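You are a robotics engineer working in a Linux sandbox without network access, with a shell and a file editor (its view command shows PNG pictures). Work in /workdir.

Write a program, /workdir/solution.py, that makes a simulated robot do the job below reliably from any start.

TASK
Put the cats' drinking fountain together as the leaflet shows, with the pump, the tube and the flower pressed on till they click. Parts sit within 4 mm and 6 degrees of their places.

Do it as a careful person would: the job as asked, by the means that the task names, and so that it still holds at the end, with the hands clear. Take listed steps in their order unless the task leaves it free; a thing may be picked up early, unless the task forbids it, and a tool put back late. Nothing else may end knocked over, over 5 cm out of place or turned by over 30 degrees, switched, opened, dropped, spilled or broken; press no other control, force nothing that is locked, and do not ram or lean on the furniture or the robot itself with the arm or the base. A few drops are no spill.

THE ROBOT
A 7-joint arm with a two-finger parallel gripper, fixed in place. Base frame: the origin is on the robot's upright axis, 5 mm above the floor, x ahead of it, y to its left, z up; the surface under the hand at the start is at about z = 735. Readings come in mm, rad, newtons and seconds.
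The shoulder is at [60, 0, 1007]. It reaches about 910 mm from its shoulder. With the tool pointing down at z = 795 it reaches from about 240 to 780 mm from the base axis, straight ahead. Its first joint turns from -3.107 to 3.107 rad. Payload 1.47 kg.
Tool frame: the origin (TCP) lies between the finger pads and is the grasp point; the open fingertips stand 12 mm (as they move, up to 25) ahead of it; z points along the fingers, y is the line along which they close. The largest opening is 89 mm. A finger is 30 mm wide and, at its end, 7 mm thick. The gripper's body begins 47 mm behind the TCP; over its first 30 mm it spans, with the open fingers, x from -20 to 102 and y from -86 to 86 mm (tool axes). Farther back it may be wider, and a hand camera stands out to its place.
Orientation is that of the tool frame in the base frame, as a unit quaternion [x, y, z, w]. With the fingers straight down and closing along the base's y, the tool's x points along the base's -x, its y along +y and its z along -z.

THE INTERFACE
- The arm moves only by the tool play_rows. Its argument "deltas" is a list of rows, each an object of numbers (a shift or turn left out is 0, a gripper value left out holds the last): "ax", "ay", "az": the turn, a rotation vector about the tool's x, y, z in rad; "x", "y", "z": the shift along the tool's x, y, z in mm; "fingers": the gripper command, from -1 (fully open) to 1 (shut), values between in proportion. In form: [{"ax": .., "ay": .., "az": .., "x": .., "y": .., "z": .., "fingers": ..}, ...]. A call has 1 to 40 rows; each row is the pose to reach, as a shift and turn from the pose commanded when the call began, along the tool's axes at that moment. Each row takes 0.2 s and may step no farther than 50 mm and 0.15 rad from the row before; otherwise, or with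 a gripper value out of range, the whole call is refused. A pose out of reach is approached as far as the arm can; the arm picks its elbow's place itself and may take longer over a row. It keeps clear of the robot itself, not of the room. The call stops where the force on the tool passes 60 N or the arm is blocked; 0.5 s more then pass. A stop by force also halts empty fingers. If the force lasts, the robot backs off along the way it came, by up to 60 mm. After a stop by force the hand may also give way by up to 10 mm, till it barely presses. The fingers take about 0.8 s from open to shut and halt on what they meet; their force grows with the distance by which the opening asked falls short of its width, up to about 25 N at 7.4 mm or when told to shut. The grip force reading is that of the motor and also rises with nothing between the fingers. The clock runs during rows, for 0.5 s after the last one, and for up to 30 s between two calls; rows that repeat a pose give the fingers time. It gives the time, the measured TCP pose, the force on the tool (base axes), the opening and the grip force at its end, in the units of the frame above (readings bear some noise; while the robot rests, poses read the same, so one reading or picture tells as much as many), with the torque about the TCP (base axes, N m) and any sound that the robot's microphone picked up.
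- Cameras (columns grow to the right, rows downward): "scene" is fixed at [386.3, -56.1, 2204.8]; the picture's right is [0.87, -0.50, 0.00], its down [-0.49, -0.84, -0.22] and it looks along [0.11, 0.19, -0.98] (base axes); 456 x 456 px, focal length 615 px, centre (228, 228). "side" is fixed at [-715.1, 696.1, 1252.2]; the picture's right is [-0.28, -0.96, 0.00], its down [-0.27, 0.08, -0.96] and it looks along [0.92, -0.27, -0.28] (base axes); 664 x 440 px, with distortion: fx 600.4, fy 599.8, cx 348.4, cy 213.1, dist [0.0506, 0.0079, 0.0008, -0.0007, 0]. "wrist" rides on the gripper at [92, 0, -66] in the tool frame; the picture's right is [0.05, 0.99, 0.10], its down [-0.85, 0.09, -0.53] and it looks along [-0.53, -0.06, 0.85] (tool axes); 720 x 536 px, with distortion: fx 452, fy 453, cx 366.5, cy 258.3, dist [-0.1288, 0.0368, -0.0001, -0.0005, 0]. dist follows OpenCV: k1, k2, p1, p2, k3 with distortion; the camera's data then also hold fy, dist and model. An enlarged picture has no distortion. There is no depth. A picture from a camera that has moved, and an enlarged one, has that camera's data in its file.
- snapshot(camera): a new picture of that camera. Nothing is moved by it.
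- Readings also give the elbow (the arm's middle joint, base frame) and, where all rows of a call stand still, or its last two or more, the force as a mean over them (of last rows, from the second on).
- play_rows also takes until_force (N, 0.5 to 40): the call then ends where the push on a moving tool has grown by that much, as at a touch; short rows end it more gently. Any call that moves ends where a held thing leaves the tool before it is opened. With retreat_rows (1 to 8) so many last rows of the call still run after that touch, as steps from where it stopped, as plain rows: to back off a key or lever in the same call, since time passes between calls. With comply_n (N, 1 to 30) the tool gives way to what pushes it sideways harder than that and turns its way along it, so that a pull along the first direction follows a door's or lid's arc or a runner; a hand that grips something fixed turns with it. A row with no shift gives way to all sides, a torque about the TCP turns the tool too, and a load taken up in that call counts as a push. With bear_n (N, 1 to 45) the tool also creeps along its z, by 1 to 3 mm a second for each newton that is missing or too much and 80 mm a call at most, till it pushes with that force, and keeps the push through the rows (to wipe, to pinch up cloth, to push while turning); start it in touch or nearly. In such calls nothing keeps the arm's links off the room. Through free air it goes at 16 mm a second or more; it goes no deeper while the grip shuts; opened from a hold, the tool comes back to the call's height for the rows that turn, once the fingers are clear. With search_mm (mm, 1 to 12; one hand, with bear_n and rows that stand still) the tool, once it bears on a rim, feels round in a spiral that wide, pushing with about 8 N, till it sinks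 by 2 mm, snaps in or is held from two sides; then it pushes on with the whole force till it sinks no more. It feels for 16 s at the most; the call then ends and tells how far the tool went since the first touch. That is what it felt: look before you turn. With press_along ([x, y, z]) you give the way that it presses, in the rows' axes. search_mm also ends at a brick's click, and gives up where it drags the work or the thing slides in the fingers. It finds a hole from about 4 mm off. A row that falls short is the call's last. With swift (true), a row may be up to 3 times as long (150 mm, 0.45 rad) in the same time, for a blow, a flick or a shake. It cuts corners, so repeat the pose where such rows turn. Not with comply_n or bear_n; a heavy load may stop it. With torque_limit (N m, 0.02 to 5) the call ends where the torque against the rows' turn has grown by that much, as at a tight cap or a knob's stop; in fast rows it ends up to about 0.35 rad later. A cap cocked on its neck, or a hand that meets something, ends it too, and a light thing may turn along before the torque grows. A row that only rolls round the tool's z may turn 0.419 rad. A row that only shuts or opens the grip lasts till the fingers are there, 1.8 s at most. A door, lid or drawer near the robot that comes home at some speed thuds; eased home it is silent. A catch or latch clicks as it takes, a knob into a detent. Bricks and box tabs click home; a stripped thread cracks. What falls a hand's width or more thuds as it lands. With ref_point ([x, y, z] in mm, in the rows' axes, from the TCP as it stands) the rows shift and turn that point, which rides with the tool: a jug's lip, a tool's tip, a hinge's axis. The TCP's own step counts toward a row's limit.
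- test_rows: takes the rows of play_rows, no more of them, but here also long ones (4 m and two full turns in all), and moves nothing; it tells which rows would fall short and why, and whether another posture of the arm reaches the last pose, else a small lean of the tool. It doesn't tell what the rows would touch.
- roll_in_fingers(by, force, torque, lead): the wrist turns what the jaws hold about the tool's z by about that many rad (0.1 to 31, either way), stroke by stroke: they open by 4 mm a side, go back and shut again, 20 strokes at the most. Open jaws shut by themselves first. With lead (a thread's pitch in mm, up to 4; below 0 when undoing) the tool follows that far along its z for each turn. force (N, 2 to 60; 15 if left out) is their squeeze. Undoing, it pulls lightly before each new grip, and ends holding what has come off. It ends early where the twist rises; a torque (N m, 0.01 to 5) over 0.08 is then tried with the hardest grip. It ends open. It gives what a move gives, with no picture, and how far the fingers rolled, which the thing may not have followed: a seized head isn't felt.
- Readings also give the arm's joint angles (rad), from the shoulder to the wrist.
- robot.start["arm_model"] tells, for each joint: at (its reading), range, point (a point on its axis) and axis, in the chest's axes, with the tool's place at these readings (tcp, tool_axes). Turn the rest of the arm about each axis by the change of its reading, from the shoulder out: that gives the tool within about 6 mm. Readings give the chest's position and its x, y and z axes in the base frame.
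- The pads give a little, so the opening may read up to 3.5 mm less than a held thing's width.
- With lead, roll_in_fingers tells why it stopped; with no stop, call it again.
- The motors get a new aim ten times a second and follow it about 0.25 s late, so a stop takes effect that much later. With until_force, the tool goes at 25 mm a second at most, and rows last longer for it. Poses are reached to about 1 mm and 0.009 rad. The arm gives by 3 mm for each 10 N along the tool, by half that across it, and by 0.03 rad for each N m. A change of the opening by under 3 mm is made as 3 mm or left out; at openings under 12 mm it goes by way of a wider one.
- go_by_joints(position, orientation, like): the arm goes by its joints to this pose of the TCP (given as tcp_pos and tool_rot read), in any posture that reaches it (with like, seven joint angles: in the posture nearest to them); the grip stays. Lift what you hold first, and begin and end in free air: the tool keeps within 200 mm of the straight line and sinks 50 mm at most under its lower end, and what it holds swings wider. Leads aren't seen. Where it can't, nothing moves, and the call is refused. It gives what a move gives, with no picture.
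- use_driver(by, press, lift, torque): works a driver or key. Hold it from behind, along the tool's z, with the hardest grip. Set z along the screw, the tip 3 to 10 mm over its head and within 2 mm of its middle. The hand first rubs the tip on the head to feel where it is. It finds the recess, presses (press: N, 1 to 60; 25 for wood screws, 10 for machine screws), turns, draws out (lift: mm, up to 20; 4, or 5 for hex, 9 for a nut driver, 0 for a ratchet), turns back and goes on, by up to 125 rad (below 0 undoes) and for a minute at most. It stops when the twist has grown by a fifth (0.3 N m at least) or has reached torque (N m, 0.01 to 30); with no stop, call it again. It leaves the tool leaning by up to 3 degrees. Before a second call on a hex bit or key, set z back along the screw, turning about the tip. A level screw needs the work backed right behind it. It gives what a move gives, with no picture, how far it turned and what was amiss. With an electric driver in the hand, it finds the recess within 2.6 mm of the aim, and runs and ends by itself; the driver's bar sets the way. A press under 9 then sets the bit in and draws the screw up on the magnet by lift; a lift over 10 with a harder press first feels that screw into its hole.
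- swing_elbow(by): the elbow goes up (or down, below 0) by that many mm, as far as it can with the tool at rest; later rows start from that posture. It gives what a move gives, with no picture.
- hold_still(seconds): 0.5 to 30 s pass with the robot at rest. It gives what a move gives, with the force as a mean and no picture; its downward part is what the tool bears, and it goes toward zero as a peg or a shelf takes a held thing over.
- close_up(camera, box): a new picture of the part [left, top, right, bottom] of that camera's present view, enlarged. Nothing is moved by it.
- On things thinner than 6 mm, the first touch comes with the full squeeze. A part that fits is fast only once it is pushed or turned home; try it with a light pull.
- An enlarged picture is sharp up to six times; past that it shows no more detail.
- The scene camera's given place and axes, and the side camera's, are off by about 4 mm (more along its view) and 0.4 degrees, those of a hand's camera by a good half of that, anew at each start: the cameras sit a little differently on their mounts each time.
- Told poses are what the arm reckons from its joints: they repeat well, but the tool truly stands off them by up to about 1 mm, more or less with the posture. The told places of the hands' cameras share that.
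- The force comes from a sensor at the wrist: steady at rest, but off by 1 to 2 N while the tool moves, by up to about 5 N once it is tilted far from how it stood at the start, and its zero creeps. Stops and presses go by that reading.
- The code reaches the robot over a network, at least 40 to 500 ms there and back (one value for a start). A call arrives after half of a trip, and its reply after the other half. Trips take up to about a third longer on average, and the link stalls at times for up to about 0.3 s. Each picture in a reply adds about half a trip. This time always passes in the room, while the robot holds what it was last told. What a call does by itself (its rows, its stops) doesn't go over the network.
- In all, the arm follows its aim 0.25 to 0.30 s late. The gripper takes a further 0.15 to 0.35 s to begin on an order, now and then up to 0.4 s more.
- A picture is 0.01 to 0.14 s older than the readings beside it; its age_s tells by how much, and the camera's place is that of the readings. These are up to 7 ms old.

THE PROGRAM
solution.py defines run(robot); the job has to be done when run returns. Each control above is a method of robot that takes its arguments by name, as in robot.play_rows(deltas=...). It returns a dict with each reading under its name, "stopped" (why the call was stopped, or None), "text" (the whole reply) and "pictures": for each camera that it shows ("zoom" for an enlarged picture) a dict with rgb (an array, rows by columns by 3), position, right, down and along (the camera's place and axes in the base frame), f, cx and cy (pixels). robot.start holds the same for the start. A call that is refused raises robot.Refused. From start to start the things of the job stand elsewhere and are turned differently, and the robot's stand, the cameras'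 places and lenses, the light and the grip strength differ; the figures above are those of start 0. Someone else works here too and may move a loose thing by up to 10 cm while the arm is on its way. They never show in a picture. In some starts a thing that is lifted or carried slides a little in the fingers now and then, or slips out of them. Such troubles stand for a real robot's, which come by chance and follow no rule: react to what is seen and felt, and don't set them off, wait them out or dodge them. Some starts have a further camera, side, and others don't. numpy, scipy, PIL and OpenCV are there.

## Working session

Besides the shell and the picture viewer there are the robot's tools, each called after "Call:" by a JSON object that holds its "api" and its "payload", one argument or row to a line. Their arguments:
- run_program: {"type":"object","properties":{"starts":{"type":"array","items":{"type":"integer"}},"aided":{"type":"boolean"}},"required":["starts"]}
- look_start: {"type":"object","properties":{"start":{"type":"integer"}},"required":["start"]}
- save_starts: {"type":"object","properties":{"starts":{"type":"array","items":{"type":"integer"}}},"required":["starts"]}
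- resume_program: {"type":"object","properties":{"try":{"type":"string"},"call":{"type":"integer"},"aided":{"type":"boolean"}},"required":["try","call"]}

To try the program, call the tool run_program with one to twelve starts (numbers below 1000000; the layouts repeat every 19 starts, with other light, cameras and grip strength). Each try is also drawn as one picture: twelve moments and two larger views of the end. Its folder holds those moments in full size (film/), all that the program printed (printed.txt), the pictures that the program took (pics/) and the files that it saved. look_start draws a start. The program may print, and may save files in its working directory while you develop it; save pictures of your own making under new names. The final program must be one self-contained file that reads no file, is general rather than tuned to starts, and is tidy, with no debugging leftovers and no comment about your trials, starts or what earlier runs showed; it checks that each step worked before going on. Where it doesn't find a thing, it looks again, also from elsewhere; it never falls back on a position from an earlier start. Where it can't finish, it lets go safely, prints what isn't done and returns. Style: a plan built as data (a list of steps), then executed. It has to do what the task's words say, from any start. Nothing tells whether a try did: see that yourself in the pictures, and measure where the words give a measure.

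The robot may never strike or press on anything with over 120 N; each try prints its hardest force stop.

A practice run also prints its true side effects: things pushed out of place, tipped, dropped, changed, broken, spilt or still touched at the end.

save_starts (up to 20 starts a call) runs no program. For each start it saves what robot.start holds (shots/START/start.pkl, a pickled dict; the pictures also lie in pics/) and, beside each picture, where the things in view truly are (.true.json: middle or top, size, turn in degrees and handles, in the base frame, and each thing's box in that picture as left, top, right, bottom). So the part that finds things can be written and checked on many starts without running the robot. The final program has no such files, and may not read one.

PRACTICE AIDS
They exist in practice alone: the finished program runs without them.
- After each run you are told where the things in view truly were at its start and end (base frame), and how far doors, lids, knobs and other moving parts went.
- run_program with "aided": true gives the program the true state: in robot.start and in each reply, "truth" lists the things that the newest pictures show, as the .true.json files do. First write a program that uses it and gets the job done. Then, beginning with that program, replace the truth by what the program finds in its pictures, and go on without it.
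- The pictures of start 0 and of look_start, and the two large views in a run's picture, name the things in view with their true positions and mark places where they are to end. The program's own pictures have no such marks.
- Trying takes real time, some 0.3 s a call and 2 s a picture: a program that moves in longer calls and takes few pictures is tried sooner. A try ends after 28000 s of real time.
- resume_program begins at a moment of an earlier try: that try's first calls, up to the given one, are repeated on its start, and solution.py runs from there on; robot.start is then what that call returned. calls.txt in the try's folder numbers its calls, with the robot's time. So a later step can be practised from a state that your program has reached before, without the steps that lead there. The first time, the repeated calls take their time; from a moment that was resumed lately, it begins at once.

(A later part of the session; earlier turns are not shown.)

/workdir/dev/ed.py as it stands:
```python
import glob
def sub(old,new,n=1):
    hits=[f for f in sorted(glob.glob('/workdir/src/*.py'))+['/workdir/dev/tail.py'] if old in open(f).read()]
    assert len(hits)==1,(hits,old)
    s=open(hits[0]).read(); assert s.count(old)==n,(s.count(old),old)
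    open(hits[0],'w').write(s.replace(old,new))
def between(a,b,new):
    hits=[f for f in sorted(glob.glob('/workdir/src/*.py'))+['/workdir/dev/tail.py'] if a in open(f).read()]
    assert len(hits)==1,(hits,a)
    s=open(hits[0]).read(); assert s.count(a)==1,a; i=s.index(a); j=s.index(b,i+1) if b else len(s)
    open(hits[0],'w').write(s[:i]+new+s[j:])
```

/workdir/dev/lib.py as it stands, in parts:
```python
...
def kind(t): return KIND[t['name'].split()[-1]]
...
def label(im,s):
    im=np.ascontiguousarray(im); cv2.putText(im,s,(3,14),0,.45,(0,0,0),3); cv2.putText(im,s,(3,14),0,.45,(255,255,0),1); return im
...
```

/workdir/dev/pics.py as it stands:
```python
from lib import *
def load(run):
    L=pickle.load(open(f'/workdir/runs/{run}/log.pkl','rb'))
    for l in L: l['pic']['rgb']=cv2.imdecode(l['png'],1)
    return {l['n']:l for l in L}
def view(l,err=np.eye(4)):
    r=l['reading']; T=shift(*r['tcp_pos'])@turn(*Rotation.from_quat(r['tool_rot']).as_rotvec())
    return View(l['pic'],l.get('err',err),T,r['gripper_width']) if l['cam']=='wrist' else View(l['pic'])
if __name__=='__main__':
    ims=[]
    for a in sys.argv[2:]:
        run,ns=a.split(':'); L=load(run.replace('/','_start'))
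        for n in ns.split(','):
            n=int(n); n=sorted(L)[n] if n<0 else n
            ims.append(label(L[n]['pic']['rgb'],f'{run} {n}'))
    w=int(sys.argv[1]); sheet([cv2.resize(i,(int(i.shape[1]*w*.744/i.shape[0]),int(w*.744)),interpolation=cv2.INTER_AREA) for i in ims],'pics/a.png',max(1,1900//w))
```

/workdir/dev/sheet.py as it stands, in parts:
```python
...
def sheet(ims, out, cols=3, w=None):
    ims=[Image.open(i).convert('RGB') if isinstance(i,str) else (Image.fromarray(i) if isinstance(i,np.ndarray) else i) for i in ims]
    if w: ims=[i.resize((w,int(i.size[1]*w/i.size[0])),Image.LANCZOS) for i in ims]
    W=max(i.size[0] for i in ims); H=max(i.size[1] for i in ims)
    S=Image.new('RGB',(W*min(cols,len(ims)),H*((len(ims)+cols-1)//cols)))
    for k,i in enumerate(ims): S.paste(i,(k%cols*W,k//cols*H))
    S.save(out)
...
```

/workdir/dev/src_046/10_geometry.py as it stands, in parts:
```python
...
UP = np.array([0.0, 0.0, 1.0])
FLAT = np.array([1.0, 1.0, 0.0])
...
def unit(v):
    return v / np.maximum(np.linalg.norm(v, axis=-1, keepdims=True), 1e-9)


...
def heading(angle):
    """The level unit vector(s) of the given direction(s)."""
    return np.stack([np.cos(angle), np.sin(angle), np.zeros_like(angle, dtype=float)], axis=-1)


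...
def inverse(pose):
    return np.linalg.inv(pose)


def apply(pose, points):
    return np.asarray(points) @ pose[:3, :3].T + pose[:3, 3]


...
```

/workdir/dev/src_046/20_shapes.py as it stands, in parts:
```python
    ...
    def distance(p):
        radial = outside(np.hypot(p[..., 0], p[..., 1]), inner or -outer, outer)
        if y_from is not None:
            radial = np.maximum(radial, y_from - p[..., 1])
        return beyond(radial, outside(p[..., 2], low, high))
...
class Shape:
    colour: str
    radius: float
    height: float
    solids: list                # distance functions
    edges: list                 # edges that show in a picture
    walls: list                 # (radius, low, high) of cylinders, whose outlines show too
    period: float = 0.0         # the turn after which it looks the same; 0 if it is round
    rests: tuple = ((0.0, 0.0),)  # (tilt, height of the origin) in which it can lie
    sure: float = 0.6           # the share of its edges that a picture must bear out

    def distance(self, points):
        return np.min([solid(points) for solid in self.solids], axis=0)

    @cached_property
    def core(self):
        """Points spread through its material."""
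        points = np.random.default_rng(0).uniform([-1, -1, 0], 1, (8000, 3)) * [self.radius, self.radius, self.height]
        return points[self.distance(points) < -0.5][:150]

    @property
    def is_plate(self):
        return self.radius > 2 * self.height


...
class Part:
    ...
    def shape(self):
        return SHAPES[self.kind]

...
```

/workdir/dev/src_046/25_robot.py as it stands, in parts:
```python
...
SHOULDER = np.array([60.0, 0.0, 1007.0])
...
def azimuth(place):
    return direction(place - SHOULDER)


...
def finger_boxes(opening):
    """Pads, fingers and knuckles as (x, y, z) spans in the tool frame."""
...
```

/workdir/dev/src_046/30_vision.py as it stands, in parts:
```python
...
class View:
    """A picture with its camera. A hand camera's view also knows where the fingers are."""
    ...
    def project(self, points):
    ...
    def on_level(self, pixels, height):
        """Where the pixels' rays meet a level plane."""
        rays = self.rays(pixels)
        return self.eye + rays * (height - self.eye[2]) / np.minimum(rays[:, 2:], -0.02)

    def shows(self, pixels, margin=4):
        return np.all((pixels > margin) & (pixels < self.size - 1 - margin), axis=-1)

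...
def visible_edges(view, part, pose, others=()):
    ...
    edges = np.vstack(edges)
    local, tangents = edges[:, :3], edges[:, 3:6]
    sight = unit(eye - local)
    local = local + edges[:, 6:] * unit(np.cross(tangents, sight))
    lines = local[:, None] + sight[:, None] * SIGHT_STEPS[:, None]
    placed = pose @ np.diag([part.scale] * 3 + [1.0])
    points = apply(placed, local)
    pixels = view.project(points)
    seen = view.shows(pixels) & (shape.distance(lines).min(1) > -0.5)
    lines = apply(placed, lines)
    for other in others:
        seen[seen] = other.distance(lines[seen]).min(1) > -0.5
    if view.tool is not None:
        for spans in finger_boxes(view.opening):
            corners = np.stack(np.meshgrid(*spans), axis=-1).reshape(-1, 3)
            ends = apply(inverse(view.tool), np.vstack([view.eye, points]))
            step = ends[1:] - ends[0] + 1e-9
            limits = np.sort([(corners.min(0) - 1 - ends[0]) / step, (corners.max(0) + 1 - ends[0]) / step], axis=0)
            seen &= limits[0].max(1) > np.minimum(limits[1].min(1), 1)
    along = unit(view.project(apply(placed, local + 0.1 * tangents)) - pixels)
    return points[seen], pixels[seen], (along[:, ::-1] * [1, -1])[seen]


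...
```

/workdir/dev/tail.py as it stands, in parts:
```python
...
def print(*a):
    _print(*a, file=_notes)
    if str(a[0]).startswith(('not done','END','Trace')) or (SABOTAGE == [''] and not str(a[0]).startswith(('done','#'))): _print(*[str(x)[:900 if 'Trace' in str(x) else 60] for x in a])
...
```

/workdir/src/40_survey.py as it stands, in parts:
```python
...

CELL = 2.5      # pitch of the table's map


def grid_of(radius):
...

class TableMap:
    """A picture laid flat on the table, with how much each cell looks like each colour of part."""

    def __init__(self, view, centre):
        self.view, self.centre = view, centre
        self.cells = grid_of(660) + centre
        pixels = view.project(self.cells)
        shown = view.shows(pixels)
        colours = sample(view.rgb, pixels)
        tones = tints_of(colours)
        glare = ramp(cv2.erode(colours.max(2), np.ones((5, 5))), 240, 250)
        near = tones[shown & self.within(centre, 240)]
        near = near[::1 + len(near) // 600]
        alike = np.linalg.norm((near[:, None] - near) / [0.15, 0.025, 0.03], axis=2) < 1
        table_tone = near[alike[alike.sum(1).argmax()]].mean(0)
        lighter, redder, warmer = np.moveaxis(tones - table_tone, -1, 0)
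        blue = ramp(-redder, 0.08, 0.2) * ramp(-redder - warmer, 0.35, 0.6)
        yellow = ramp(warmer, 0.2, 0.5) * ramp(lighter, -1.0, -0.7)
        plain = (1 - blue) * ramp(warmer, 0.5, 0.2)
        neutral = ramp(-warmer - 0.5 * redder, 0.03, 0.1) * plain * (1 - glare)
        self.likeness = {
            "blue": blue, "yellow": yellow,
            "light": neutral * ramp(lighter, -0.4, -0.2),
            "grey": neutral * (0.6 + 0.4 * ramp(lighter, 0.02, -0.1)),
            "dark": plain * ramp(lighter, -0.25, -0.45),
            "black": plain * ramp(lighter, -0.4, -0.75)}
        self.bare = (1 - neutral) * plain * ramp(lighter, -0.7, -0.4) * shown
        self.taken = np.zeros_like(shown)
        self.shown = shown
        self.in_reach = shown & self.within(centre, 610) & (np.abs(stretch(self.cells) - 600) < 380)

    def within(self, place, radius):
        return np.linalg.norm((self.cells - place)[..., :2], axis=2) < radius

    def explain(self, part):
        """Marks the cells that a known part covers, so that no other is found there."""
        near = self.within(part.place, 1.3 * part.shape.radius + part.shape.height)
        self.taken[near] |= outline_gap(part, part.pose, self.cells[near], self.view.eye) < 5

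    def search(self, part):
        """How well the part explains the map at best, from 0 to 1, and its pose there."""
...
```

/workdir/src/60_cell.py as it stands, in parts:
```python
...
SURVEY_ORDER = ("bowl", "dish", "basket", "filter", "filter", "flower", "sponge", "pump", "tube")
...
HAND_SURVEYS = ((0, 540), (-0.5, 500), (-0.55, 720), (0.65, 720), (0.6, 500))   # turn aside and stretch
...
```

Call:
{"api": "run_program", "payload": {
  "starts": [60,1011,1021,1039,1093,1060,25,1027,1051,48],
  "aided": true
}}

```text
start 60: the program ran to its end; ended at 105 s after 38 calls; force stops 0; side effects: none; picture: runs/053_start60/film.png
truly, at the start (base frame, mm): fountain bowl middle [602.0, 188.0, 768.0], turned -37.0 degrees; sponge sleeve middle [530.0, 50.0, 743.0], turned 16.0 degrees; filter basket middle [443.0, 523.0, 745.0], turned -19.0 degrees; charcoal filter middle [283.0, 394.0, 744.0], turned -51.0 degrees; charcoal filter middle [704.0, -127.0, 744.0], turned -52.0 degrees; drinking dish middle [816.0, 11.0, 747.0], turned 28.0 degrees; fountain pump middle [628.0, -20.0, 753.0], turned 179.0 degrees; riser tube middle [487.0, 310.0, 742.0], turned -62.0 degrees; flower spout middle [625.0, 415.0, 745.0], turned 168.0 degrees
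truly, at the end (base frame, mm): fountain bowl middle [602.0, 188.0, 768.0], turned -37.0 degrees; sponge sleeve middle [530.0, 50.0, 743.0], turned 16.0 degrees; filter basket middle [443.0, 523.0, 745.0], turned -19.0 degrees; charcoal filter middle [283.0, 394.0, 744.0], turned -51.0 degrees; charcoal filter middle [704.0, -127.0, 744.0], turned -52.0 degrees; drinking dish middle [816.0, 11.0, 747.0], turned 28.0 degrees; fountain pump middle [628.0, -20.0, 753.0], turned 179.0 degrees; riser tube middle [487.0, 310.0, 742.0], turned -62.0 degrees; flower spout middle [625.0, 415.0, 745.0], turned 168.0 degrees
END seated 1 heard peak 1 N cpu 19

start 1011: the program ran to its end; ended at 104 s after 34 calls; force stops 0; side effects: none; picture: runs/053_start1011/film.png
truly, at the start (base frame, mm): fountain bowl middle [418.0, 530.0, 774.0], turned -32.0 degrees; sponge sleeve middle [209.0, 459.0, 746.0], turned -99.0 degrees; filter basket middle [676.0, 534.0, 748.0], turned -74.0 degrees; charcoal filter middle [56.0, 405.0, 747.0], turned 174.0 degrees; charcoal filter middle [649.0, 342.0, 747.0], turned -6.0 degrees; drinking dish middle [56.0, 607.0, 750.0], turned 86.0 degrees; fountain pump middle [373.0, 350.0, 756.0], turned -103.0 degrees; riser tube middle [240.0, 609.0, 745.0], turned 165.0 degrees; flower spout middle [528.0, 352.0, 748.0], turned 136.0 degrees
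truly, at the end (base frame, mm): fountain bowl middle [418.0, 530.0, 774.0], turned -32.0 degrees; sponge sleeve middle [209.0, 459.0, 746.0], turned -99.0 degrees; filter basket middle [676.0, 534.0, 748.0], turned -74.0 degrees; charcoal filter middle [56.0, 405.0, 747.0], turned 174.0 degrees; charcoal filter middle [649.0, 342.0, 747.0], turned -6.0 degrees; drinking dish middle [56.0, 607.0, 750.0], turned 86.0 degrees; fountain pump middle [373.0, 350.0, 756.0], turned -103.0 degrees; riser tube middle [240.0, 609.0, 745.0], turned 165.0 degrees; flower spout middle [528.0, 352.0, 748.0], turned 136.0 degrees
END seated 1 heard peak 2 N cpu 18

start 1021: the program ran to its end; ended at 102 s after 33 calls; force stops 0; side effects: none; picture: runs/053_start1021/film.png
truly, at the start (base frame, mm): fountain bowl middle [462.0, 491.0, 785.0], turned 43.0 degrees; sponge sleeve middle [354.0, 339.0, 758.0], turned -116.0 degrees; filter basket middle [672.0, 285.0, 760.0], turned -64.0 degrees; charcoal filter middle [80.0, 666.0, 759.0], turned 138.0 degrees; charcoal filter middle [545.0, 179.0, 759.0], turned -23.0 degrees; drinking dish middle [352.0, 690.0, 762.0], turned 106.0 degrees; fountain pump middle [198.0, 469.0, 768.0], turned -126.0 degrees; riser tube middle [246.0, 389.0, 756.0], turned 104.0 degrees; flower spout middle [300.0, 435.0, 759.0], turned 64.0 degrees
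truly, at the end (base frame, mm): fountain bowl middle [462.0, 491.0, 785.0], turned 43.0 degrees; sponge sleeve middle [354.0, 339.0, 758.0], turned -116.0 degrees; filter basket middle [672.0, 285.0, 760.0], turned -64.0 degrees; charcoal filter middle [80.0, 666.0, 759.0], turned 138.0 degrees; charcoal filter middle [545.0, 179.0, 759.0], turned -23.0 degrees; drinking dish middle [352.0, 690.0, 762.0], turned 106.0 degrees; fountain pump middle [198.0, 469.0, 768.0], turned -126.0 degrees; riser tube middle [246.0, 389.0, 756.0], turned 104.0 degrees; flower spout middle [300.0, 435.0, 759.0], turned 64.0 degrees
END seated 1 heard peak 2 N cpu 19

start 1039: the program ran to its end; ended at 115 s after 38 calls; force stops 0; side effects: none; picture: runs/053_start1039/film.png
truly, at the start (base frame, mm): fountain bowl middle [577.0, 232.0, 773.0], turned -20.0 degrees; sponge sleeve middle [441.0, 165.0, 746.0], turned -68.0 degrees; filter basket middle [439.0, 621.0, 748.0], turned 1.0 degrees; charcoal filter middle [310.0, 365.0, 747.0], turned -49.0 degrees; charcoal filter middle [755.0, -64.0, 747.0], turned -57.0 degrees; drinking dish middle [870.0, 44.0, 750.0], turned 39.0 degrees; fountain pump middle [618.0, 38.0, 756.0], turned -52.0 degrees; riser tube middle [753.0, 203.0, 745.0], turned 69.0 degrees; flower spout middle [497.0, 462.0, 747.0], turned 104.0 degrees
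truly, at the end (base frame, mm): fountain bowl middle [577.0, 232.0, 773.0], turned -20.0 degrees; sponge sleeve middle [441.0, 165.0, 746.0], turned -68.0 degrees; filter basket middle [439.0, 621.0, 748.0], turned 1.0 degrees; charcoal filter middle [310.0, 365.0, 747.0], turned -49.0 degrees; charcoal filter middle [755.0, -64.0, 747.0], turned -57.0 degrees; drinking dish middle [870.0, 44.0, 750.0], turned 39.0 degrees; fountain pump middle [618.0, 38.0, 756.0], turned -52.0 degrees; riser tube middle [753.0, 203.0, 745.0], turned 69.0 degrees; flower spout middle [497.0, 462.0, 747.0], turned 104.0 degrees
END seated 1 heard peak 2 N cpu 18

start 1093: the program ran to its end; ended at 107 s after 36 calls; force stops 0; side effects: none; picture: runs/053_start1093/film.png
truly, at the start (base frame, mm): fountain bowl middle [544.0, 265.0, 774.0], turned -35.0 degrees; sponge sleeve middle [517.0, 70.0, 745.0], turned 15.0 degrees; filter basket middle [257.0, 631.0, 747.0], turned -29.0 degrees; charcoal filter middle [176.0, 395.0, 746.0], turned -9.0 degrees; charcoal filter middle [760.0, -26.0, 746.0], turned -55.0 degrees; drinking dish middle [867.0, 206.0, 749.0], turned 160.0 degrees; fountain pump middle [440.0, 162.0, 755.0], turned -160.0 degrees; riser tube middle [347.0, 363.0, 743.0], turned 36.0 degrees; flower spout middle [288.0, 212.0, 746.0], turned -19.0 degrees
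truly, at the end (base frame, mm): fountain bowl middle [544.0, 265.0, 774.0], turned -35.0 degrees; sponge sleeve middle [517.0, 70.0, 745.0], turned 15.0 degrees; filter basket middle [257.0, 631.0, 747.0], turned -29.0 degrees; charcoal filter middle [176.0, 395.0, 746.0], turned -9.0 degrees; charcoal filter middle [760.0, -26.0, 746.0], turned -55.0 degrees; drinking dish middle [867.0, 206.0, 749.0], turned 160.0 degrees; fountain pump middle [440.0, 162.0, 755.0], turned -160.0 degrees; riser tube middle [347.0, 363.0, 743.0], turned 36.0 degrees; flower spout middle [288.0, 212.0, 746.0], turned -19.0 degrees
END seated 1 heard peak 1 N cpu 18

start 1060: the program ran to its end; ended at 100 s after 34 calls; force stops 0; side effects: none; picture: runs/053_start1060/film.png
truly, at the start (base frame, mm): fountain bowl middle [361.0, 567.0, 788.0], turned -41.0 degrees; sponge sleeve middle [144.0, 503.0, 761.0], turned -54.0 degrees; filter basket middle [609.0, 283.0, 763.0], turned -69.0 degrees; charcoal filter middle [3.0, 735.0, 762.0], turned -121.0 degrees; charcoal filter middle [495.0, 148.0, 762.0], turned 160.0 degrees; drinking dish middle [234.0, 816.0, 765.0], turned -37.0 degrees; fountain pump middle [320.0, 362.0, 771.0], turned 30.0 degrees; riser tube middle [282.0, 672.0, 759.0], turned -150.0 degrees; flower spout middle [114.0, 604.0, 762.0], turned -67.0 degrees
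truly, at the end (base frame, mm): fountain bowl middle [361.0, 567.0, 788.0], turned -41.0 degrees; sponge sleeve middle [144.0, 503.0, 761.0], turned -54.0 degrees; filter basket middle [609.0, 283.0, 763.0], turned -69.0 degrees; charcoal filter middle [3.0, 735.0, 762.0], turned -121.0 degrees; charcoal filter middle [495.0, 148.0, 762.0], turned 160.0 degrees; drinking dish middle [234.0, 816.0, 765.0], turned -37.0 degrees; fountain pump middle [320.0, 362.0, 771.0], turned 30.0 degrees; riser tube middle [282.0, 672.0, 759.0], turned -150.0 degrees; flower spout middle [114.0, 604.0, 762.0], turned -67.0 degrees
END seated 1 heard peak 1 N cpu 19

start 25: the program ran to its end; ended at 94 s after 35 calls; force stops 0; side effects: none; picture: runs/053_start25/film.png
truly, at the start (base frame, mm): fountain bowl middle [564.0, 184.0, 790.0], turned -63.0 degrees; sponge sleeve middle [489.0, 25.0, 761.0], turned 154.0 degrees; filter basket middle [412.0, 548.0, 763.0], turned 109.0 degrees; charcoal filter middle [185.0, 379.0, 762.0], turned -67.0 degrees; charcoal filter middle [611.0, -150.0, 762.0], turned -43.0 degrees; drinking dish middle [767.0, 15.0, 765.0], turned 29.0 degrees; fountain pump middle [346.0, 280.0, 771.0], turned 65.0 degrees; riser tube middle [297.0, 187.0, 759.0], turned -147.0 degrees; flower spout middle [346.0, 127.0, 762.0], turned 69.0 degrees
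truly, at the end (base frame, mm): fountain bowl middle [564.0, 184.0, 790.0], turned -63.0 degrees; sponge sleeve middle [489.0, 25.0, 761.0], turned 154.0 degrees; filter basket middle [412.0, 548.0, 763.0], turned 109.0 degrees; charcoal filter middle [185.0, 379.0, 762.0], turned -67.0 degrees; charcoal filter middle [611.0, -150.0, 762.0], turned -43.0 degrees; drinking dish middle [767.0, 15.0, 765.0], turned 29.0 degrees; fountain pump middle [346.0, 280.0, 771.0], turned 65.0 degrees; riser tube middle [297.0, 187.0, 759.0], turned -147.0 degrees; flower spout middle [346.0, 127.0, 762.0], turned 69.0 degrees
END seated 1 heard peak 1 N cpu 19

start 1027: the program ran to its end; ended at 94 s after 33 calls; force stops 0; side effects: none; picture: runs/053_start1027/film.png
truly, at the start (base frame, mm): fountain bowl middle [546.0, 295.0, 788.0], turned -58.0 degrees; sponge sleeve middle [461.0, 134.0, 759.0], turned 166.0 degrees; filter basket middle [796.0, 78.0, 761.0], turned -45.0 degrees; charcoal filter middle [285.0, 343.0, 760.0], turned 136.0 degrees; charcoal filter middle [659.0, -50.0, 760.0], turned -43.0 degrees; drinking dish middle [366.0, 626.0, 763.0], turned 28.0 degrees; fountain pump middle [564.0, 111.0, 770.0], turned -76.0 degrees; riser tube middle [360.0, 252.0, 758.0], turned 40.0 degrees; flower spout middle [291.0, 496.0, 761.0], turned 46.0 degrees
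truly, at the end (base frame, mm): fountain bowl middle [546.0, 295.0, 788.0], turned -58.0 degrees; sponge sleeve middle [461.0, 134.0, 759.0], turned 166.0 degrees; filter basket middle [796.0, 78.0, 761.0], turned -45.0 degrees; charcoal filter middle [285.0, 343.0, 760.0], turned 136.0 degrees; charcoal filter middle [659.0, -50.0, 760.0], turned -43.0 degrees; drinking dish middle [366.0, 626.0, 763.0], turned 28.0 degrees; fountain pump middle [564.0, 111.0, 770.0], turned -76.0 degrees; riser tube middle [360.0, 252.0, 758.0], turned 40.0 degrees; flower spout middle [291.0, 496.0, 761.0], turned 46.0 degrees
END seated 1 heard peak 1 N cpu 18

start 1051: the program ran to its end; ended at 94 s after 33 calls; force stops 0; side effects: none; picture: runs/053_start1051/film.png
truly, at the start (base frame, mm): fountain bowl middle [564.0, 184.0, 790.0], turned -63.0 degrees; sponge sleeve middle [489.0, 25.0, 761.0], turned 154.0 degrees; filter basket middle [412.0, 548.0, 763.0], turned 109.0 degrees; charcoal filter middle [185.0, 379.0, 762.0], turned -67.0 degrees; charcoal filter middle [611.0, -150.0, 762.0], turned -43.0 degrees; drinking dish middle [767.0, 15.0, 765.0], turned 29.0 degrees; fountain pump middle [346.0, 280.0, 771.0], turned 65.0 degrees; riser tube middle [296.0, 187.0, 759.0], turned -147.0 degrees; flower spout middle [346.0, 127.0, 762.0], turned 69.0 degrees
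truly, at the end (base frame, mm): fountain bowl middle [564.0, 184.0, 790.0], turned -63.0 degrees; sponge sleeve middle [489.0, 25.0, 761.0], turned 154.0 degrees; filter basket middle [412.0, 548.0, 763.0], turned 109.0 degrees; charcoal filter middle [185.0, 379.0, 762.0], turned -67.0 degrees; charcoal filter middle [611.0, -150.0, 762.0], turned -43.0 degrees; drinking dish middle [767.0, 15.0, 765.0], turned 29.0 degrees; fountain pump middle [346.0, 280.0, 771.0], turned 65.0 degrees; riser tube middle [296.0, 187.0, 759.0], turned -147.0 degrees; flower spout middle [346.0, 127.0, 762.0], turned 69.0 degrees
END seated 1 heard peak 1 N cpu 19

start 48: the program ran to its end; ended at 109 s after 33 calls; force stops 0; side effects: none; picture: runs/053_start48/film.png
truly, at the start (base frame, mm): fountain bowl middle [544.0, 264.0, 774.0], turned -35.0 degrees; sponge sleeve middle [517.0, 70.0, 745.0], turned 15.0 degrees; filter basket middle [258.0, 631.0, 747.0], turned -29.0 degrees; charcoal filter middle [176.0, 395.0, 746.0], turned -9.0 degrees; charcoal filter middle [760.0, -26.0, 746.0], turned -55.0 degrees; drinking dish middle [867.0, 206.0, 749.0], turned 160.0 degrees; fountain pump middle [441.0, 161.0, 755.0], turned -160.0 degrees; riser tube middle [346.0, 362.0, 743.0], turned 36.0 degrees; flower spout middle [288.0, 212.0, 746.0], turned -19.0 degrees; leaflet middle [680.0, 568.0, 870.0], turned -46.0 degrees
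truly, at the end (base frame, mm): fountain bowl middle [544.0, 264.0, 774.0], turned -35.0 degrees; sponge sleeve middle [517.0, 70.0, 745.0], turned 15.0 degrees; filter basket middle [258.0, 631.0, 747.0], turned -29.0 degrees; charcoal filter middle [176.0, 395.0, 746.0], turned -9.0 degrees; charcoal filter middle [760.0, -26.0, 746.0], turned -55.0 degrees; drinking dish middle [867.0, 206.0, 749.0], turned 160.0 degrees; fountain pump middle [441.0, 161.0, 755.0], turned -160.0 degrees; riser tube middle [346.0, 362.0, 743.0], turned 36.0 degrees; flower spout middle [288.0, 212.0, 746.0], turned -19.0 degrees
END seated 1 heard peak 1 N cpu 18
```

```bash
cd /workdir && cat > dev/t23.py <<'E'
from pics import *
import multiprocessing as mp
def one(run):
    L=load(run); ns=sorted(L); sc=[L[n] for n in ns if L[n]['cam']=='scene'][-1]; T=sc['truth']; T=T['things'] if isinstance(T,dict) and 'things' in T else T
    T=[t for t in T if kind(t)!='leaflet']; out=[run]; ims=[]
    parts=[Part(**p) for p in L[ns[-1]]['parts']]
    out.append('scene '+' '.join('%s:%s'%(p.kind,'none' if p.pose is None else round(min(np.linalg.norm((t['centre']-p.place)[:2]) for t in T if kind(t)==p.kind))) for p in parts))
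    parts=[p for p in parts if p.pose is not None]
    for p in parts[1:]:
        row=[]
        for n,(aside,reach) in zip(ns[-5:],HAND_SURVEYS):
            v=view(L[n]); vs=view(sc); c=vs.on_level([vs.size/2],735)[0]; c=(SHOULDER+reach*heading(azimuth(c)+aside))*FLAT+L[n]['table']*UP
            m=TableMap(v,c)
            for o in parts:
                if o is not p: m.explain(o)
            q,pose=m.search(p); ok=q>0 and np.linalg.norm(apply(pose,p.middle)-p.place)<30
            row.append('  .  ' if q<0.25 else '%.2f%s'%(q,'+' if ok else 'X'))
        out.append('   %-7s '%p.kind+' '.join(row)+('' if '+' in ''.join(row) else '  MISSED'))
    return '\n'.join(o for o in out if 'MISSED' in o or 'X' in o or not o.startswith(' ')),[label(cv2.resize(L[n]['pic']['rgb'],(300,224)),run) for n in ns[-5:]]
if __name__=='__main__':
    with mp.Pool(2) as P: R=P.map(one,[d[5:] for d in sorted(glob.glob('runs/053_*'))])
    print('\n'.join(r[0] for r in R)); sheet(sum((r[1] for r in R[:6]),[]),'pics/a.png',5)
E
OMP_NUM_THREADS=1 python3 dev/t23.py
```

```text
053_start1011
scene bowl:1 dish:2 basket:8 filter:3 filter:8 flower:4 sponge:2 pump:3 tube:8
   dish    0.26X 0.66X 0.44X 0.71+ 0.95+
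   filter  0.49X 0.56X 0.61X 0.77+ 0.94+
   filter  0.58+ 0.56X 0.61X 0.58X 0.40X
   sponge  0.53+ 0.39X   .   0.40+ 0.69+
   pump    0.80+ 0.70+ 0.47X 0.41X 0.50+
   tube    0.75+ 0.35X 0.34X 0.74+ 0.81+
053_start1021
scene bowl:0 dish:2 basket:4 filter:2 filter:3 flower:1 sponge:7 pump:1 tube:3
   filter  0.73+ 0.55X 0.71X 0.94+ 0.93+
   filter  0.83+ 0.91+ 0.93+ 0.69X 0.60X
   flower  0.69+ 0.55+ 0.35X   .   0.78+
   pump    0.67+ 0.61+ 0.43X 0.70+ 0.78+
   tube    0.62+ 0.35+ 0.30X 0.49X 0.80+
053_start1027
scene bowl:1 dish:1 basket:1 filter:1 filter:3 flower:1 sponge:1 pump:1 tube:2
   dish    0.33X 0.56X 0.36X 0.98+ 0.69+
   filter  0.79+ 0.60X 0.52X 0.65+ 0.93+
   filter  0.94+ 0.64+ 0.94+ 0.51X 0.45X
   sponge  0.60+ 0.81+ 0.29X   .   0.35+
   pump    0.77+ 0.71+ 0.82+ 0.47X 0.56+
   tube    0.82+ 0.39X 0.37X 0.34X 0.76+
053_start1039
scene bowl:0 dish:5 basket:4 filter:3 filter:5 flower:4 sponge:2 pump:4 tube:3
   dish    0.31X 0.79X 0.98+ 0.35X 0.41X
   filter  0.69+ 0.64X 0.37X 0.88+ 0.93+
   filter  0.52X 0.64X 0.88+ 0.53X 0.50X
   sponge  0.63+ 0.57+ 0.29X   .     .  
   pump    0.72+ 0.71+ 0.82+ 0.37X 0.48X
   tube    0.80+ 0.52+ 0.78+ 0.35X 0.35X
053_start1051
scene bowl:0 dish:4 basket:0 filter:4 filter:3 flower:2 sponge:1 pump:2 tube:4
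   dish    0.50+ 0.52+ 0.97+ 0.32X   .  
   basket  0.31X   .   0.29X 0.88+ 0.89+
   filter  0.48X 0.48X 0.36X 0.58X 0.91+
   filter  0.54X 0.94+ 0.94+ 0.58X 0.57X
   sponge    .   0.61+ 0.33X   .   0.34X
   pump    0.76+ 0.46X 0.39X 0.43+ 0.75+
   tube    0.65+ 0.41X 0.29X 0.32X 0.65+
053_start1060
scene bowl:1 dish:2 basket:2 filter:1 filter:1 flower:1 sponge:3 pump:1 tube:1
   dish      .     .     .   0.48+ 0.35X
   filter  0.40X 0.34X 0.50X 0.94+ 0.59X
   filter  0.42X 0.94+ 0.63+ 0.50X 0.59X
   sponge  0.65+ 0.37X   .   0.32+ 0.82+
   pump    0.82+ 0.80+ 0.44+ 0.43X 0.67+
   tube    0.47+ 0.29X 0.32X 0.44+ 0.53+
053_start1093
scene bowl:0 dish:5 basket:4 filter:5 filter:5 flower:4 sponge:2 pump:6 tube:3
   dish    0.27X 0.49X 0.98+ 0.38X 0.37X
   filter  0.62X 0.64X 0.63X 0.69+ 0.93+
   filter  0.55X 0.68+ 0.90+ 0.63X 0.60X
   pump    0.55+ 0.74+ 0.51X 0.46X 0.56X
   tube    0.80+ 0.46X 0.38X 0.50X 0.75+
053_start25
scene bowl:1 dish:1 basket:4 filter:3 filter:1 flower:2 sponge:2 pump:1 tube:1
   dish    0.47+ 0.32X 0.98+   .     .  
   filter  0.68X 0.95+ 0.94+ 0.68X 0.55X
   filter  0.55X 0.65X 0.61X 0.68X 0.93+
   sponge  0.40+ 0.63+ 0.27X   .     .  
   pump    0.71+ 0.46X 0.62X 0.45X 0.80+
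   tube    0.66+ 0.33X 0.26X 0.33X 0.78+
053_start48
scene bowl:1 dish:4 basket:5 filter:7 filter:3 flower:4 sponge:3 pump:3 tube:7
   basket  0.25X   .     .   0.87+ 0.66+
   filter  0.54+ 0.48X 0.32X 0.50X 0.86+
   filter  0.26X 0.83+ 0.89+ 0.50X 0.38X
   pump    0.71+ 0.61+ 0.26X 0.48X 0.53+
   tube    0.77+ 0.61+ 0.32X 0.32X 0.70+
053_start60
scene bowl:1 dish:none basket:none filter:3 filter:2 flower:2 sponge:1 pump:1 tube:296
   filter  0.62+ 0.56X 0.53X 0.62+ 0.91+
   filter  0.86+ 0.56X 0.90+ 0.47X 0.38X
   pump    0.65+ 0.43X 0.81+ 0.43X 0.34X
   tube    0.63X 0.32X   .   0.40X 0.68X  MISSED
```

View /workdir/pics/a.png

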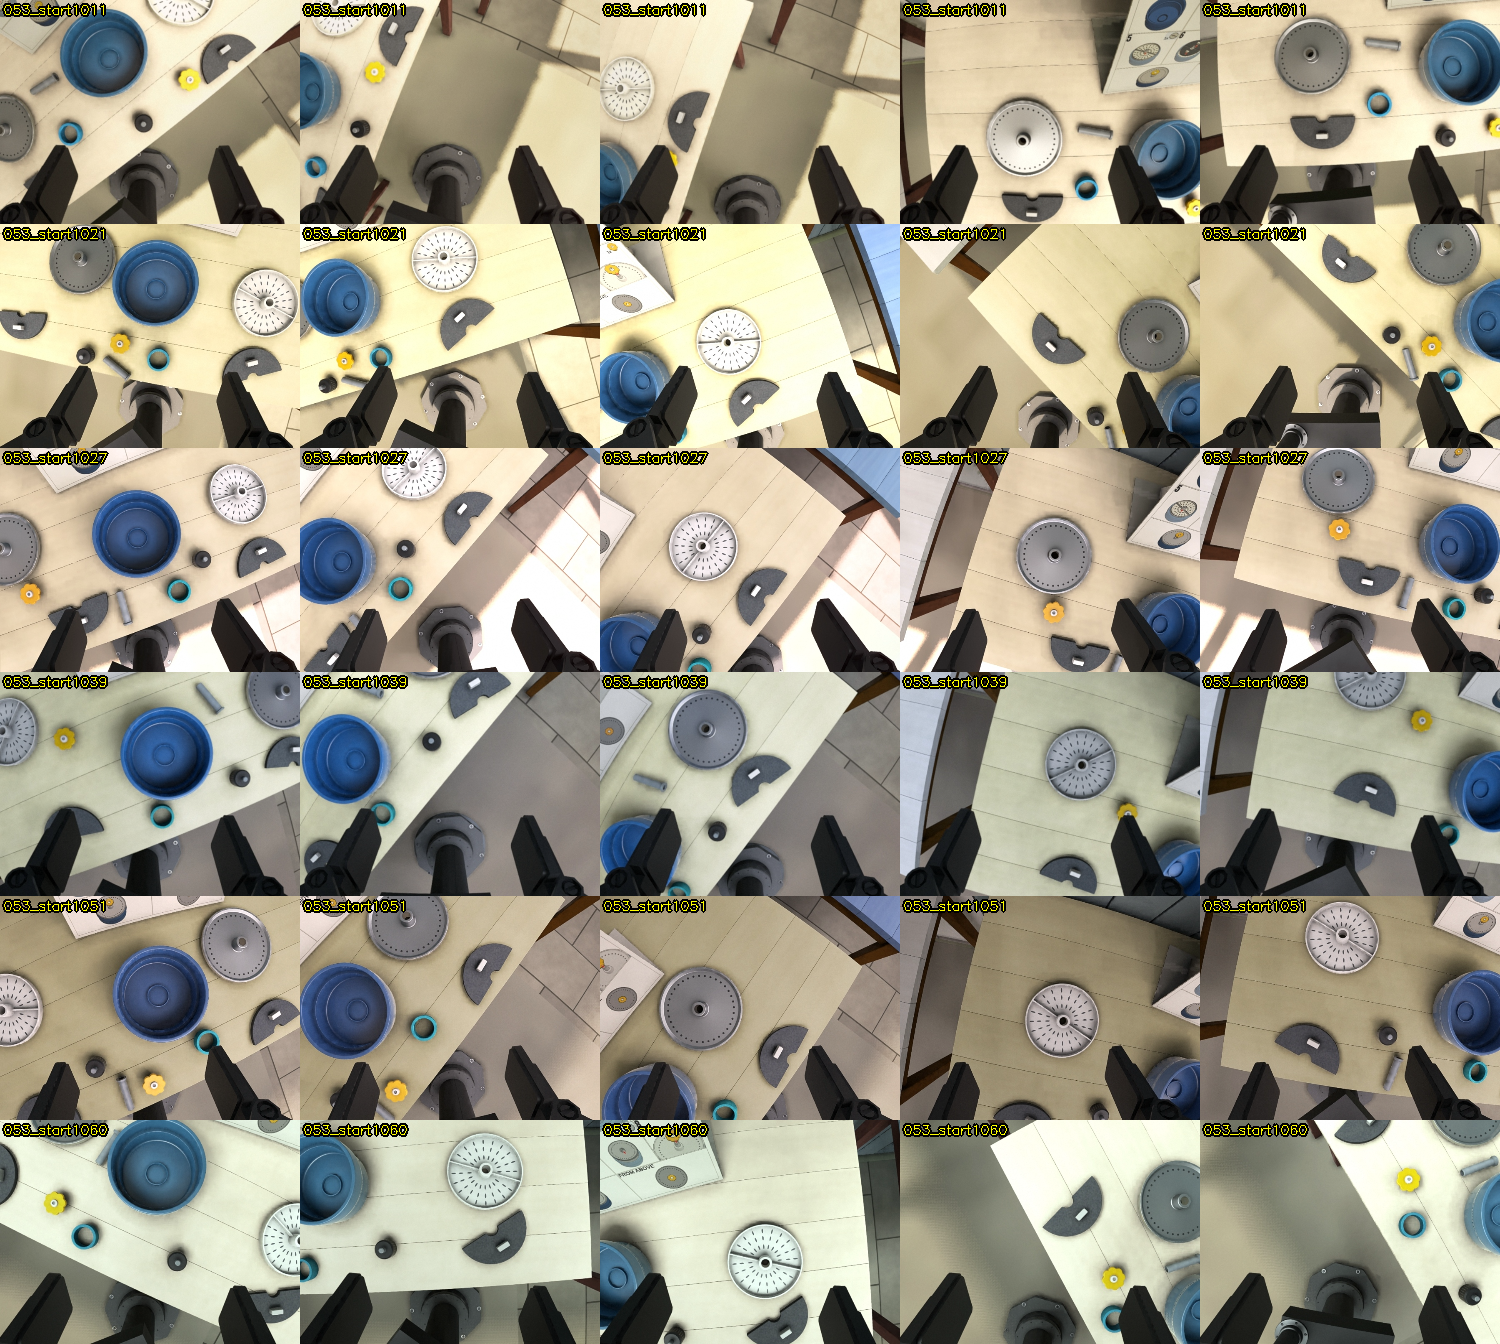

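```bash
cd /workdir/dev && python3 - <<'E'
from ed import *
between('''    if view.tool is not None:
        for spans in finger_boxes''','    along = unit(view.project(apply(placed','')
sub('''    seen = view.shows(pixels) & (shape.distance(lines).min(1) > -0.5)
''','''    seen = view.shows(pixels) & view.past_fingers(points) & (shape.distance(lines).min(1) > -0.5)
''')
sub('''    @cached_property
    def grain(self):''','''    def past_fingers(self, points):
        """Which of the points are not hidden by the fingers."""
        clear = np.ones(points.shape[:-1], bool)
        if self.tool is not None:
            eye = apply(inverse(self.tool), self.eye)
            sight = apply(inverse(self.tool), points) - eye + 1e-9
            for low, high in np.transpose(finger_boxes(self.opening), (0, 2, 1)):
                limits = (low - 1 - eye) / sight, (high + 1 - eye) / sight
                clear &= np.minimum(*limits).max(-1) > np.minimum(np.maximum(*limits).min(-1), 1)
        return clear

    @cached_property
    def grain(self):''')
sub('''        shown = view.shows(pixels)
''','''        shown = view.shows(pixels) & view.past_fingers(self.cells)
''')
between('        near = tones[shown & self.within(centre, 240)]','        lighter, redder, warmer','''        near = shown & self.within(centre, 240)
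        table_tone = commonest(tones[near], 1 - 0.8 * glare[near])
''')
sub('''class TableMap:''','''def commonest(tones, weights):
    """The tone with the greatest weight of others like it."""
    few = slice(None, None, 1 + len(tones) // 600)
    alike = np.linalg.norm((tones[few, None] - tones[few]) / [0.15, 0.025, 0.03], axis=2) < 1
    return tones[few][alike[(alike @ weights[few]).argmax()]].mean(0)


class TableMap:''')
E
cd .. && cat > dev/t24.py <<'E'
from pics import *
import re,os,multiprocessing as mp
def one(a):
    run,gain=a
    L=load(run); ns=[n for n in sorted(L) if L[n]['cam']=='scene']; sc=L[ns[1]]; T=sc['truth']; T=T['things'] if isinstance(T,dict) and 'things' in T else T
    pic=dict(sc['pic'],rgb=np.clip(sc['pic']['rgb']*gain,0,255)); v=View(pic); c=v.on_level([v.size/2],sc['table'])[0]; m=TableMap(v,c); out=[]
    for k in SURVEY_ORDER:
        p=Part(k,scale=sc['parts'][0]['scale']); q,p.pose=m.search(p); e=min(np.linalg.norm((t['centre']-p.place)[:2]) for t in T if kind(t)==k) if q else 999
        out.append('%s:%.2f%s'%(k,q,'X'*int(e>30)))
        if q>0.25: m.explain(p)
    return run,gain,' '.join(out)
if __name__=='__main__':
    with mp.Pool(2) as P:
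        for r in P.map(one,[(d[5:],g) for d in sorted(glob.glob('runs/053_*')) for g in (1.,1.15)]): print(*r)
E
OMP_NUM_THREADS=1 python3 dev/t24.py; OMP_NUM_THREADS=1 python3 dev/t23.py | grep -v "^scene"
```

```text
053_start1011 1.0 bowl:0.78 dish:0.45 basket:0.64 filter:0.93 filter:0.75 flower:0.63 sponge:0.55 pump:0.73 tube:0.50X
053_start1011 1.15 bowl:0.75 dish:0.14X basket:0.02X filter:0.93 filter:0.82 flower:0.61 sponge:0.38 pump:0.73 tube:0.31X
053_start1021 1.0 bowl:0.93 dish:0.96 basket:0.92 filter:0.92 filter:0.90 flower:0.76 sponge:0.65 pump:0.70 tube:0.64
053_start1021 1.15 bowl:0.93 dish:0.60 basket:0.86 filter:0.28X filter:0.25X flower:0.77 sponge:0.73 pump:0.28 tube:0.44
053_start1027 1.0 bowl:0.98 dish:0.97 basket:0.98 filter:0.93 filter:0.92 flower:0.62 sponge:0.68 pump:0.73 tube:0.85
053_start1027 1.15 bowl:0.98 dish:0.97 basket:0.97 filter:0.93 filter:0.92 flower:0.64 sponge:0.67 pump:0.73 tube:0.85
053_start1039 1.0 bowl:0.75 dish:0.86 basket:0.75 filter:0.92 filter:0.85 flower:0.77 sponge:0.37 pump:0.79 tube:0.79
053_start1039 1.15 bowl:0.74 dish:0.86 basket:0.74 filter:0.92 filter:0.85 flower:0.77 sponge:0.37 pump:0.79 tube:0.79
053_start1051 1.0 bowl:0.96 dish:0.97 basket:0.99 filter:0.90 filter:0.87 flower:0.75 sponge:0.66 pump:0.73 tube:0.87
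053_start1051 1.15 bowl:0.96 dish:0.97 basket:0.97 filter:0.90 filter:0.84 flower:0.75 sponge:0.64 pump:0.73 tube:0.88
053_start1060 1.0 bowl:0.89 dish:0.92 basket:0.87 filter:0.93 filter:0.92 flower:0.65 sponge:0.75 pump:0.77 tube:0.70
053_start1060 1.15 bowl:0.84 dish:0.60 basket:0.87 filter:0.61 filter:0.41X flower:0.79 sponge:0.60 pump:0.57 tube:0.44
053_start1093 1.0 bowl:0.79 dish:0.96 basket:0.85 filter:0.91 filter:0.88 flower:0.60 sponge:0.47 pump:0.70 tube:0.76
053_start1093 1.15 bowl:0.80 dish:0.96 basket:0.90 filter:0.90 filter:0.82 flower:0.60 sponge:0.48 pump:0.66 tube:0.78
053_start25 1.0 bowl:0.95 dish:0.97 basket:0.85 filter:0.92 filter:0.91 flower:0.79 sponge:0.62 pump:0.74 tube:0.85
053_start25 1.15 bowl:0.95 dish:0.97 basket:0.85 filter:0.92 filter:0.91 flower:0.79 sponge:0.62 pump:0.74 tube:0.85
053_start48 1.0 bowl:0.98 dish:0.89 basket:0.99 filter:0.86 filter:0.78 flower:0.75 sponge:0.50 pump:0.65 tube:0.75
053_start48 1.15 bowl:0.98 dish:0.88 basket:0.98 filter:0.85 filter:0.78 flower:0.75 sponge:0.50 pump:0.65 tube:0.75
053_start60 1.0 bowl:0.62 dish:0.57 basket:0.63X filter:0.38X filter:0.31X flower:0.65 sponge:0.22 pump:0.23X tube:0.34X
053_start60 1.15 bowl:0.71 dish:0.21X basket:0.03X filter:0.89 filter:0.82 flower:0.76 sponge:0.41 pump:0.65 tube:0.39X
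053_start1011
   dish    0.26X 0.66X 0.44X 0.71+ 0.95+
   filter  0.27X 0.48X 0.44X 0.77+ 0.94+
   filter  0.58+ 0.48X 0.44X 0.54X 0.39X
   pump    0.80+ 0.65+ 0.43X 0.41X 0.47+
   tube    0.76+ 0.35X 0.34X 0.74+ 0.82+
053_start1021
   dish    0.73+ 0.49X   .   0.84+ 0.53+
   filter  0.71+ 0.36X 0.45X 0.94+ 0.93+
   filter  0.70+ 0.87+ 0.92+ 0.38X 0.56X
   flower  0.71+ 0.64+ 0.51X   .   0.77+
   pump    0.53+ 0.59+ 0.37X 0.70+ 0.78+
   tube    0.64+ 0.36X   .   0.49X 0.75+
053_start1027
   dish    0.33X 0.56X   .   0.98+ 0.69+
   filter  0.46X 0.59X 0.48X 0.64+ 0.93+
   filter  0.94+ 0.66+ 0.94+ 0.48X 0.45X
   sponge  0.60+ 0.81+ 0.25X   .   0.28+
   pump    0.77+ 0.71+ 0.81+ 0.38X 0.56+
   tube    0.82+ 0.38X 0.36X 0.29X 0.76+
053_start1039
   dish    0.33X 0.79X 0.98+   .   0.38X
   filter  0.42X 0.43X 0.34X 0.88+ 0.93+
   filter  0.46X 0.43X 0.88+ 0.34X 0.50X
   sponge  0.63+ 0.43+ 0.29X   .     .  
   pump    0.72+ 0.71+ 0.82+ 0.37X 0.37X
   tube    0.81+ 0.51+ 0.78+ 0.31X 0.35X
053_start1051
   basket  0.31X   .   0.29X 0.88+ 0.89+
   filter  0.34X 0.30X 0.35X 0.46X 0.90+
   filter  0.34X 0.94+ 0.94+ 0.46X 0.56X
   sponge  0.26+ 0.62+ 0.33X   .   0.33X
   pump    0.76+ 0.31X 0.39X 0.43+ 0.75+
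   tube    0.67+   .   0.29X 0.27X 0.62+
053_start1060
   dish      .     .     .   0.45+ 0.35X
   filter  0.28X 0.28X 0.36X 0.53X 0.56X  MISSED
   filter  0.28X 0.94+ 0.59+ 0.53X 0.56X
   sponge  0.65+ 0.37X   .   0.30+ 0.82+
   pump    0.81+ 0.80+ 0.41X 0.36X 0.55+
053_start1093
   dish      .   0.49X 0.98+ 0.28X 0.26X
   filter  0.41X 0.46X 0.38X 0.69+ 0.93+
   filter  0.41X 0.68+ 0.90+ 0.43X 0.52X
   pump    0.53+ 0.74+ 0.51X 0.31X 0.56X
   tube    0.81+ 0.35X 0.38X 0.43+ 0.74+
053_start25
   dish    0.48+ 0.32X 0.98+   .     .  
   filter  0.32X 0.95+ 0.94+ 0.30X 0.48X
   filter  0.25X 0.49X 0.27X 0.30X 0.93+
   sponge  0.37+ 0.63+ 0.27X   .     .  
   pump    0.61+ 0.35X 0.46X 0.26X 0.80+
   tube    0.66+ 0.26X   .     .   0.78+
053_start48
   basket  0.25X   .     .   0.87+ 0.66+
   filter    .   0.28X 0.32X 0.28X 0.86+
   filter    .   0.83+ 0.89+ 0.27X 0.33X
   pump    0.71+ 0.61+ 0.26X 0.25X 0.43+
   tube    0.77+ 0.46+ 0.32X   .   0.70+
053_start60
   filter  0.40X 0.41X 0.32X 0.61+ 0.91+
   filter  0.80+ 0.41X 0.32X 0.37X 0.36X
   pump    0.55+ 0.29+   .   0.43X 0.34X
   tube    0.68X 0.32X 0.38X 0.40X 0.70X  MISSED
```

```bash
cd /workdir/dev && python3 - <<'E'
from ed import *
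between('def commonest(tones, weights):','class TableMap','''def commonest(tones):
    """The tone that has the most others like it."""
    tones = tones[::1 + len(tones) // 600]
    alike = np.linalg.norm((tones[:, None] - tones) / [0.15, 0.025, 0.03], axis=2) < 1
    return tones[alike[alike.sum(1).argmax()]].mean(0)


''')
between('        near = shown & self.within(centre, 240)','        blue = ramp','''        tones[..., 2] += glare * np.maximum(WOOD_WARMTH - tones[..., 2], 0)
        lighter, redder, warmer = np.moveaxis(tones - commonest(tones[shown & self.within(centre, 240)]), -1, 0)
''')
sub('''CELL = 2.5      # pitch of the table's map
''','''CELL = 2.5          # pitch of the table's map
WOOD_WARMTH = 0.18  # taken for the table where glare has washed its colour out
''')
E
cd ..; OMP_NUM_THREADS=1 python3 dev/t24.py; OMP_NUM_THREADS=1 python3 dev/t23.py | grep "MISS\|start"
```

```text
053_start1011 1.0 bowl:0.78 dish:0.45 basket:0.64 filter:0.93 filter:0.75 flower:0.63 sponge:0.55 pump:0.73 tube:0.50X
053_start1011 1.15 bowl:0.67 dish:0.88 basket:0.80 filter:0.93 filter:0.54 flower:0.53 sponge:0.48 pump:0.57 tube:0.62
053_start1021 1.0 bowl:0.92 dish:0.95 basket:0.90 filter:0.92 filter:0.90 flower:0.76 sponge:0.63 pump:0.71 tube:0.61
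053_start1021 1.15 bowl:0.87 dish:0.91 basket:0.82 filter:0.92 filter:0.89 flower:0.77 sponge:0.60 pump:0.69 tube:0.53
053_start1027 1.0 bowl:0.98 dish:0.97 basket:0.98 filter:0.93 filter:0.92 flower:0.62 sponge:0.68 pump:0.73 tube:0.85
053_start1027 1.15 bowl:0.98 dish:0.97 basket:0.97 filter:0.93 filter:0.92 flower:0.64 sponge:0.67 pump:0.73 tube:0.85
053_start1039 1.0 bowl:0.75 dish:0.86 basket:0.75 filter:0.92 filter:0.85 flower:0.77 sponge:0.37 pump:0.79 tube:0.79
053_start1039 1.15 bowl:0.74 dish:0.86 basket:0.74 filter:0.92 filter:0.85 flower:0.77 sponge:0.37 pump:0.79 tube:0.79
053_start1051 1.0 bowl:0.96 dish:0.97 basket:0.99 filter:0.90 filter:0.87 flower:0.75 sponge:0.66 pump:0.73 tube:0.87
053_start1051 1.15 bowl:0.96 dish:0.97 basket:0.97 filter:0.90 filter:0.84 flower:0.75 sponge:0.64 pump:0.73 tube:0.88
053_start1060 1.0 bowl:0.89 dish:0.92 basket:0.87 filter:0.93 filter:0.92 flower:0.65 sponge:0.75 pump:0.77 tube:0.77
053_start1060 1.15 bowl:0.88 dish:0.90 basket:0.80 filter:0.92 filter:0.88 flower:0.62 sponge:0.73 pump:0.77 tube:0.63
053_start1093 1.0 bowl:0.79 dish:0.96 basket:0.85 filter:0.91 filter:0.88 flower:0.60 sponge:0.47 pump:0.70 tube:0.76
053_start1093 1.15 bowl:0.34 dish:0.70X basket:0.22X filter:0.65 filter:0.56 flower:0.32 sponge:0.17 pump:0.24 tube:0.46X
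053_start25 1.0 bowl:0.95 dish:0.97 basket:0.85 filter:0.92 filter:0.91 flower:0.79 sponge:0.62 pump:0.74 tube:0.85
053_start25 1.15 bowl:0.95 dish:0.97 basket:0.84 filter:0.92 filter:0.91 flower:0.79 sponge:0.61 pump:0.74 tube:0.85
053_start48 1.0 bowl:0.98 dish:0.89 basket:0.99 filter:0.86 filter:0.78 flower:0.75 sponge:0.50 pump:0.65 tube:0.75
053_start48 1.15 bowl:0.98 dish:0.88 basket:0.98 filter:0.85 filter:0.79 flower:0.75 sponge:0.50 pump:0.65 tube:0.75
053_start60 1.0 bowl:0.75 dish:0.92 basket:0.83 filter:0.91 filter:0.85 flower:0.75 sponge:0.46 pump:0.47 tube:0.73
053_start60 1.15 bowl:0.73 dish:0.95 basket:0.87 filter:0.89 filter:0.82 flower:0.75 sponge:0.56 pump:0.45 tube:0.55
053_start1011
053_start1021
053_start1027
053_start1039
053_start1051
053_start1060
   filter  0.28X 0.28X 0.36X 0.53X 0.56X  MISSED
053_start1093
053_start25
053_start48
053_start60
```

```bash
cd /workdir/dev && python3 - <<'E'
from ed import *
sub('colours.max(2), np.ones((5, 5))), 240, 250)','colours.max(2), np.ones((5, 5))), 244, 252)')
sub('WOOD_WARMTH = 0.18','WOOD_WARMTH = 0.15')
E
cd ..; sed -i 's/for g in (1.,1.15)/for g in (1.,1.1,1.2)/; s/: print(\*r)/:\n            if "X" in r[2] or "start60" in r[0]: print(*r)/' dev/t24.py; OMP_NUM_THREADS=1 python3 dev/t24.py
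```

```text
053_start1011 1.0 bowl:0.78 dish:0.45 basket:0.64 filter:0.93 filter:0.75 flower:0.63 sponge:0.55 pump:0.73 tube:0.50X
053_start60 1.0 bowl:0.75 dish:0.85 basket:0.69 filter:0.91 filter:0.84 flower:0.76 sponge:0.56 pump:0.53 tube:0.58
053_start60 1.1 bowl:0.73 dish:0.90 basket:0.76 filter:0.90 filter:0.84 flower:0.75 sponge:0.52 pump:0.47 tube:0.53
053_start60 1.2 bowl:0.73 dish:0.90 basket:0.81 filter:0.88 filter:0.73 flower:0.75 sponge:0.55 pump:0.46 tube:0.55X
```

```bash
cd /workdir; OMP_NUM_THREADS=1 python3 dev/surv.py
```

```text
bowl 139 low 1114:0.70 1011:0.71 1104:0.78 1039:0.79 32:0.79 | wrong  | on arm 0
dish 150 low 1011:0.59 32:0.71 1001:0.73 1061:0.78 1039:0.81 | wrong 1051:0.29 | on arm 0
basket 147 low 8:0.47 45:0.62 1003:0.69 9:0.70 10:0.74 | wrong 1027:0.00 1051:0.06 | on arm 0
filter 272 low 1074:0.61 1011:0.62 1074:0.62 1001:0.67 59:0.68 | wrong 1051:0.54 | on arm 0
flower 139 low 1027:0.28 1099:0.49 1026:0.50 1119:0.54 36:0.54 | wrong  | on arm 0
sponge 144 low 25:0.27 19:0.42 0:0.43 1103:0.44 1026:0.44 | wrong 6:0.28 1051:0.54 | on arm 0
pump 150 low 1017:0.54 10:0.54 1036:0.58 1055:0.58 1060:0.60 | wrong  | on arm 1
tube 141 low 1080:0.38 1023:0.39 15:0.39 1004:0.46 1042:0.47 | wrong  | on arm 0
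```

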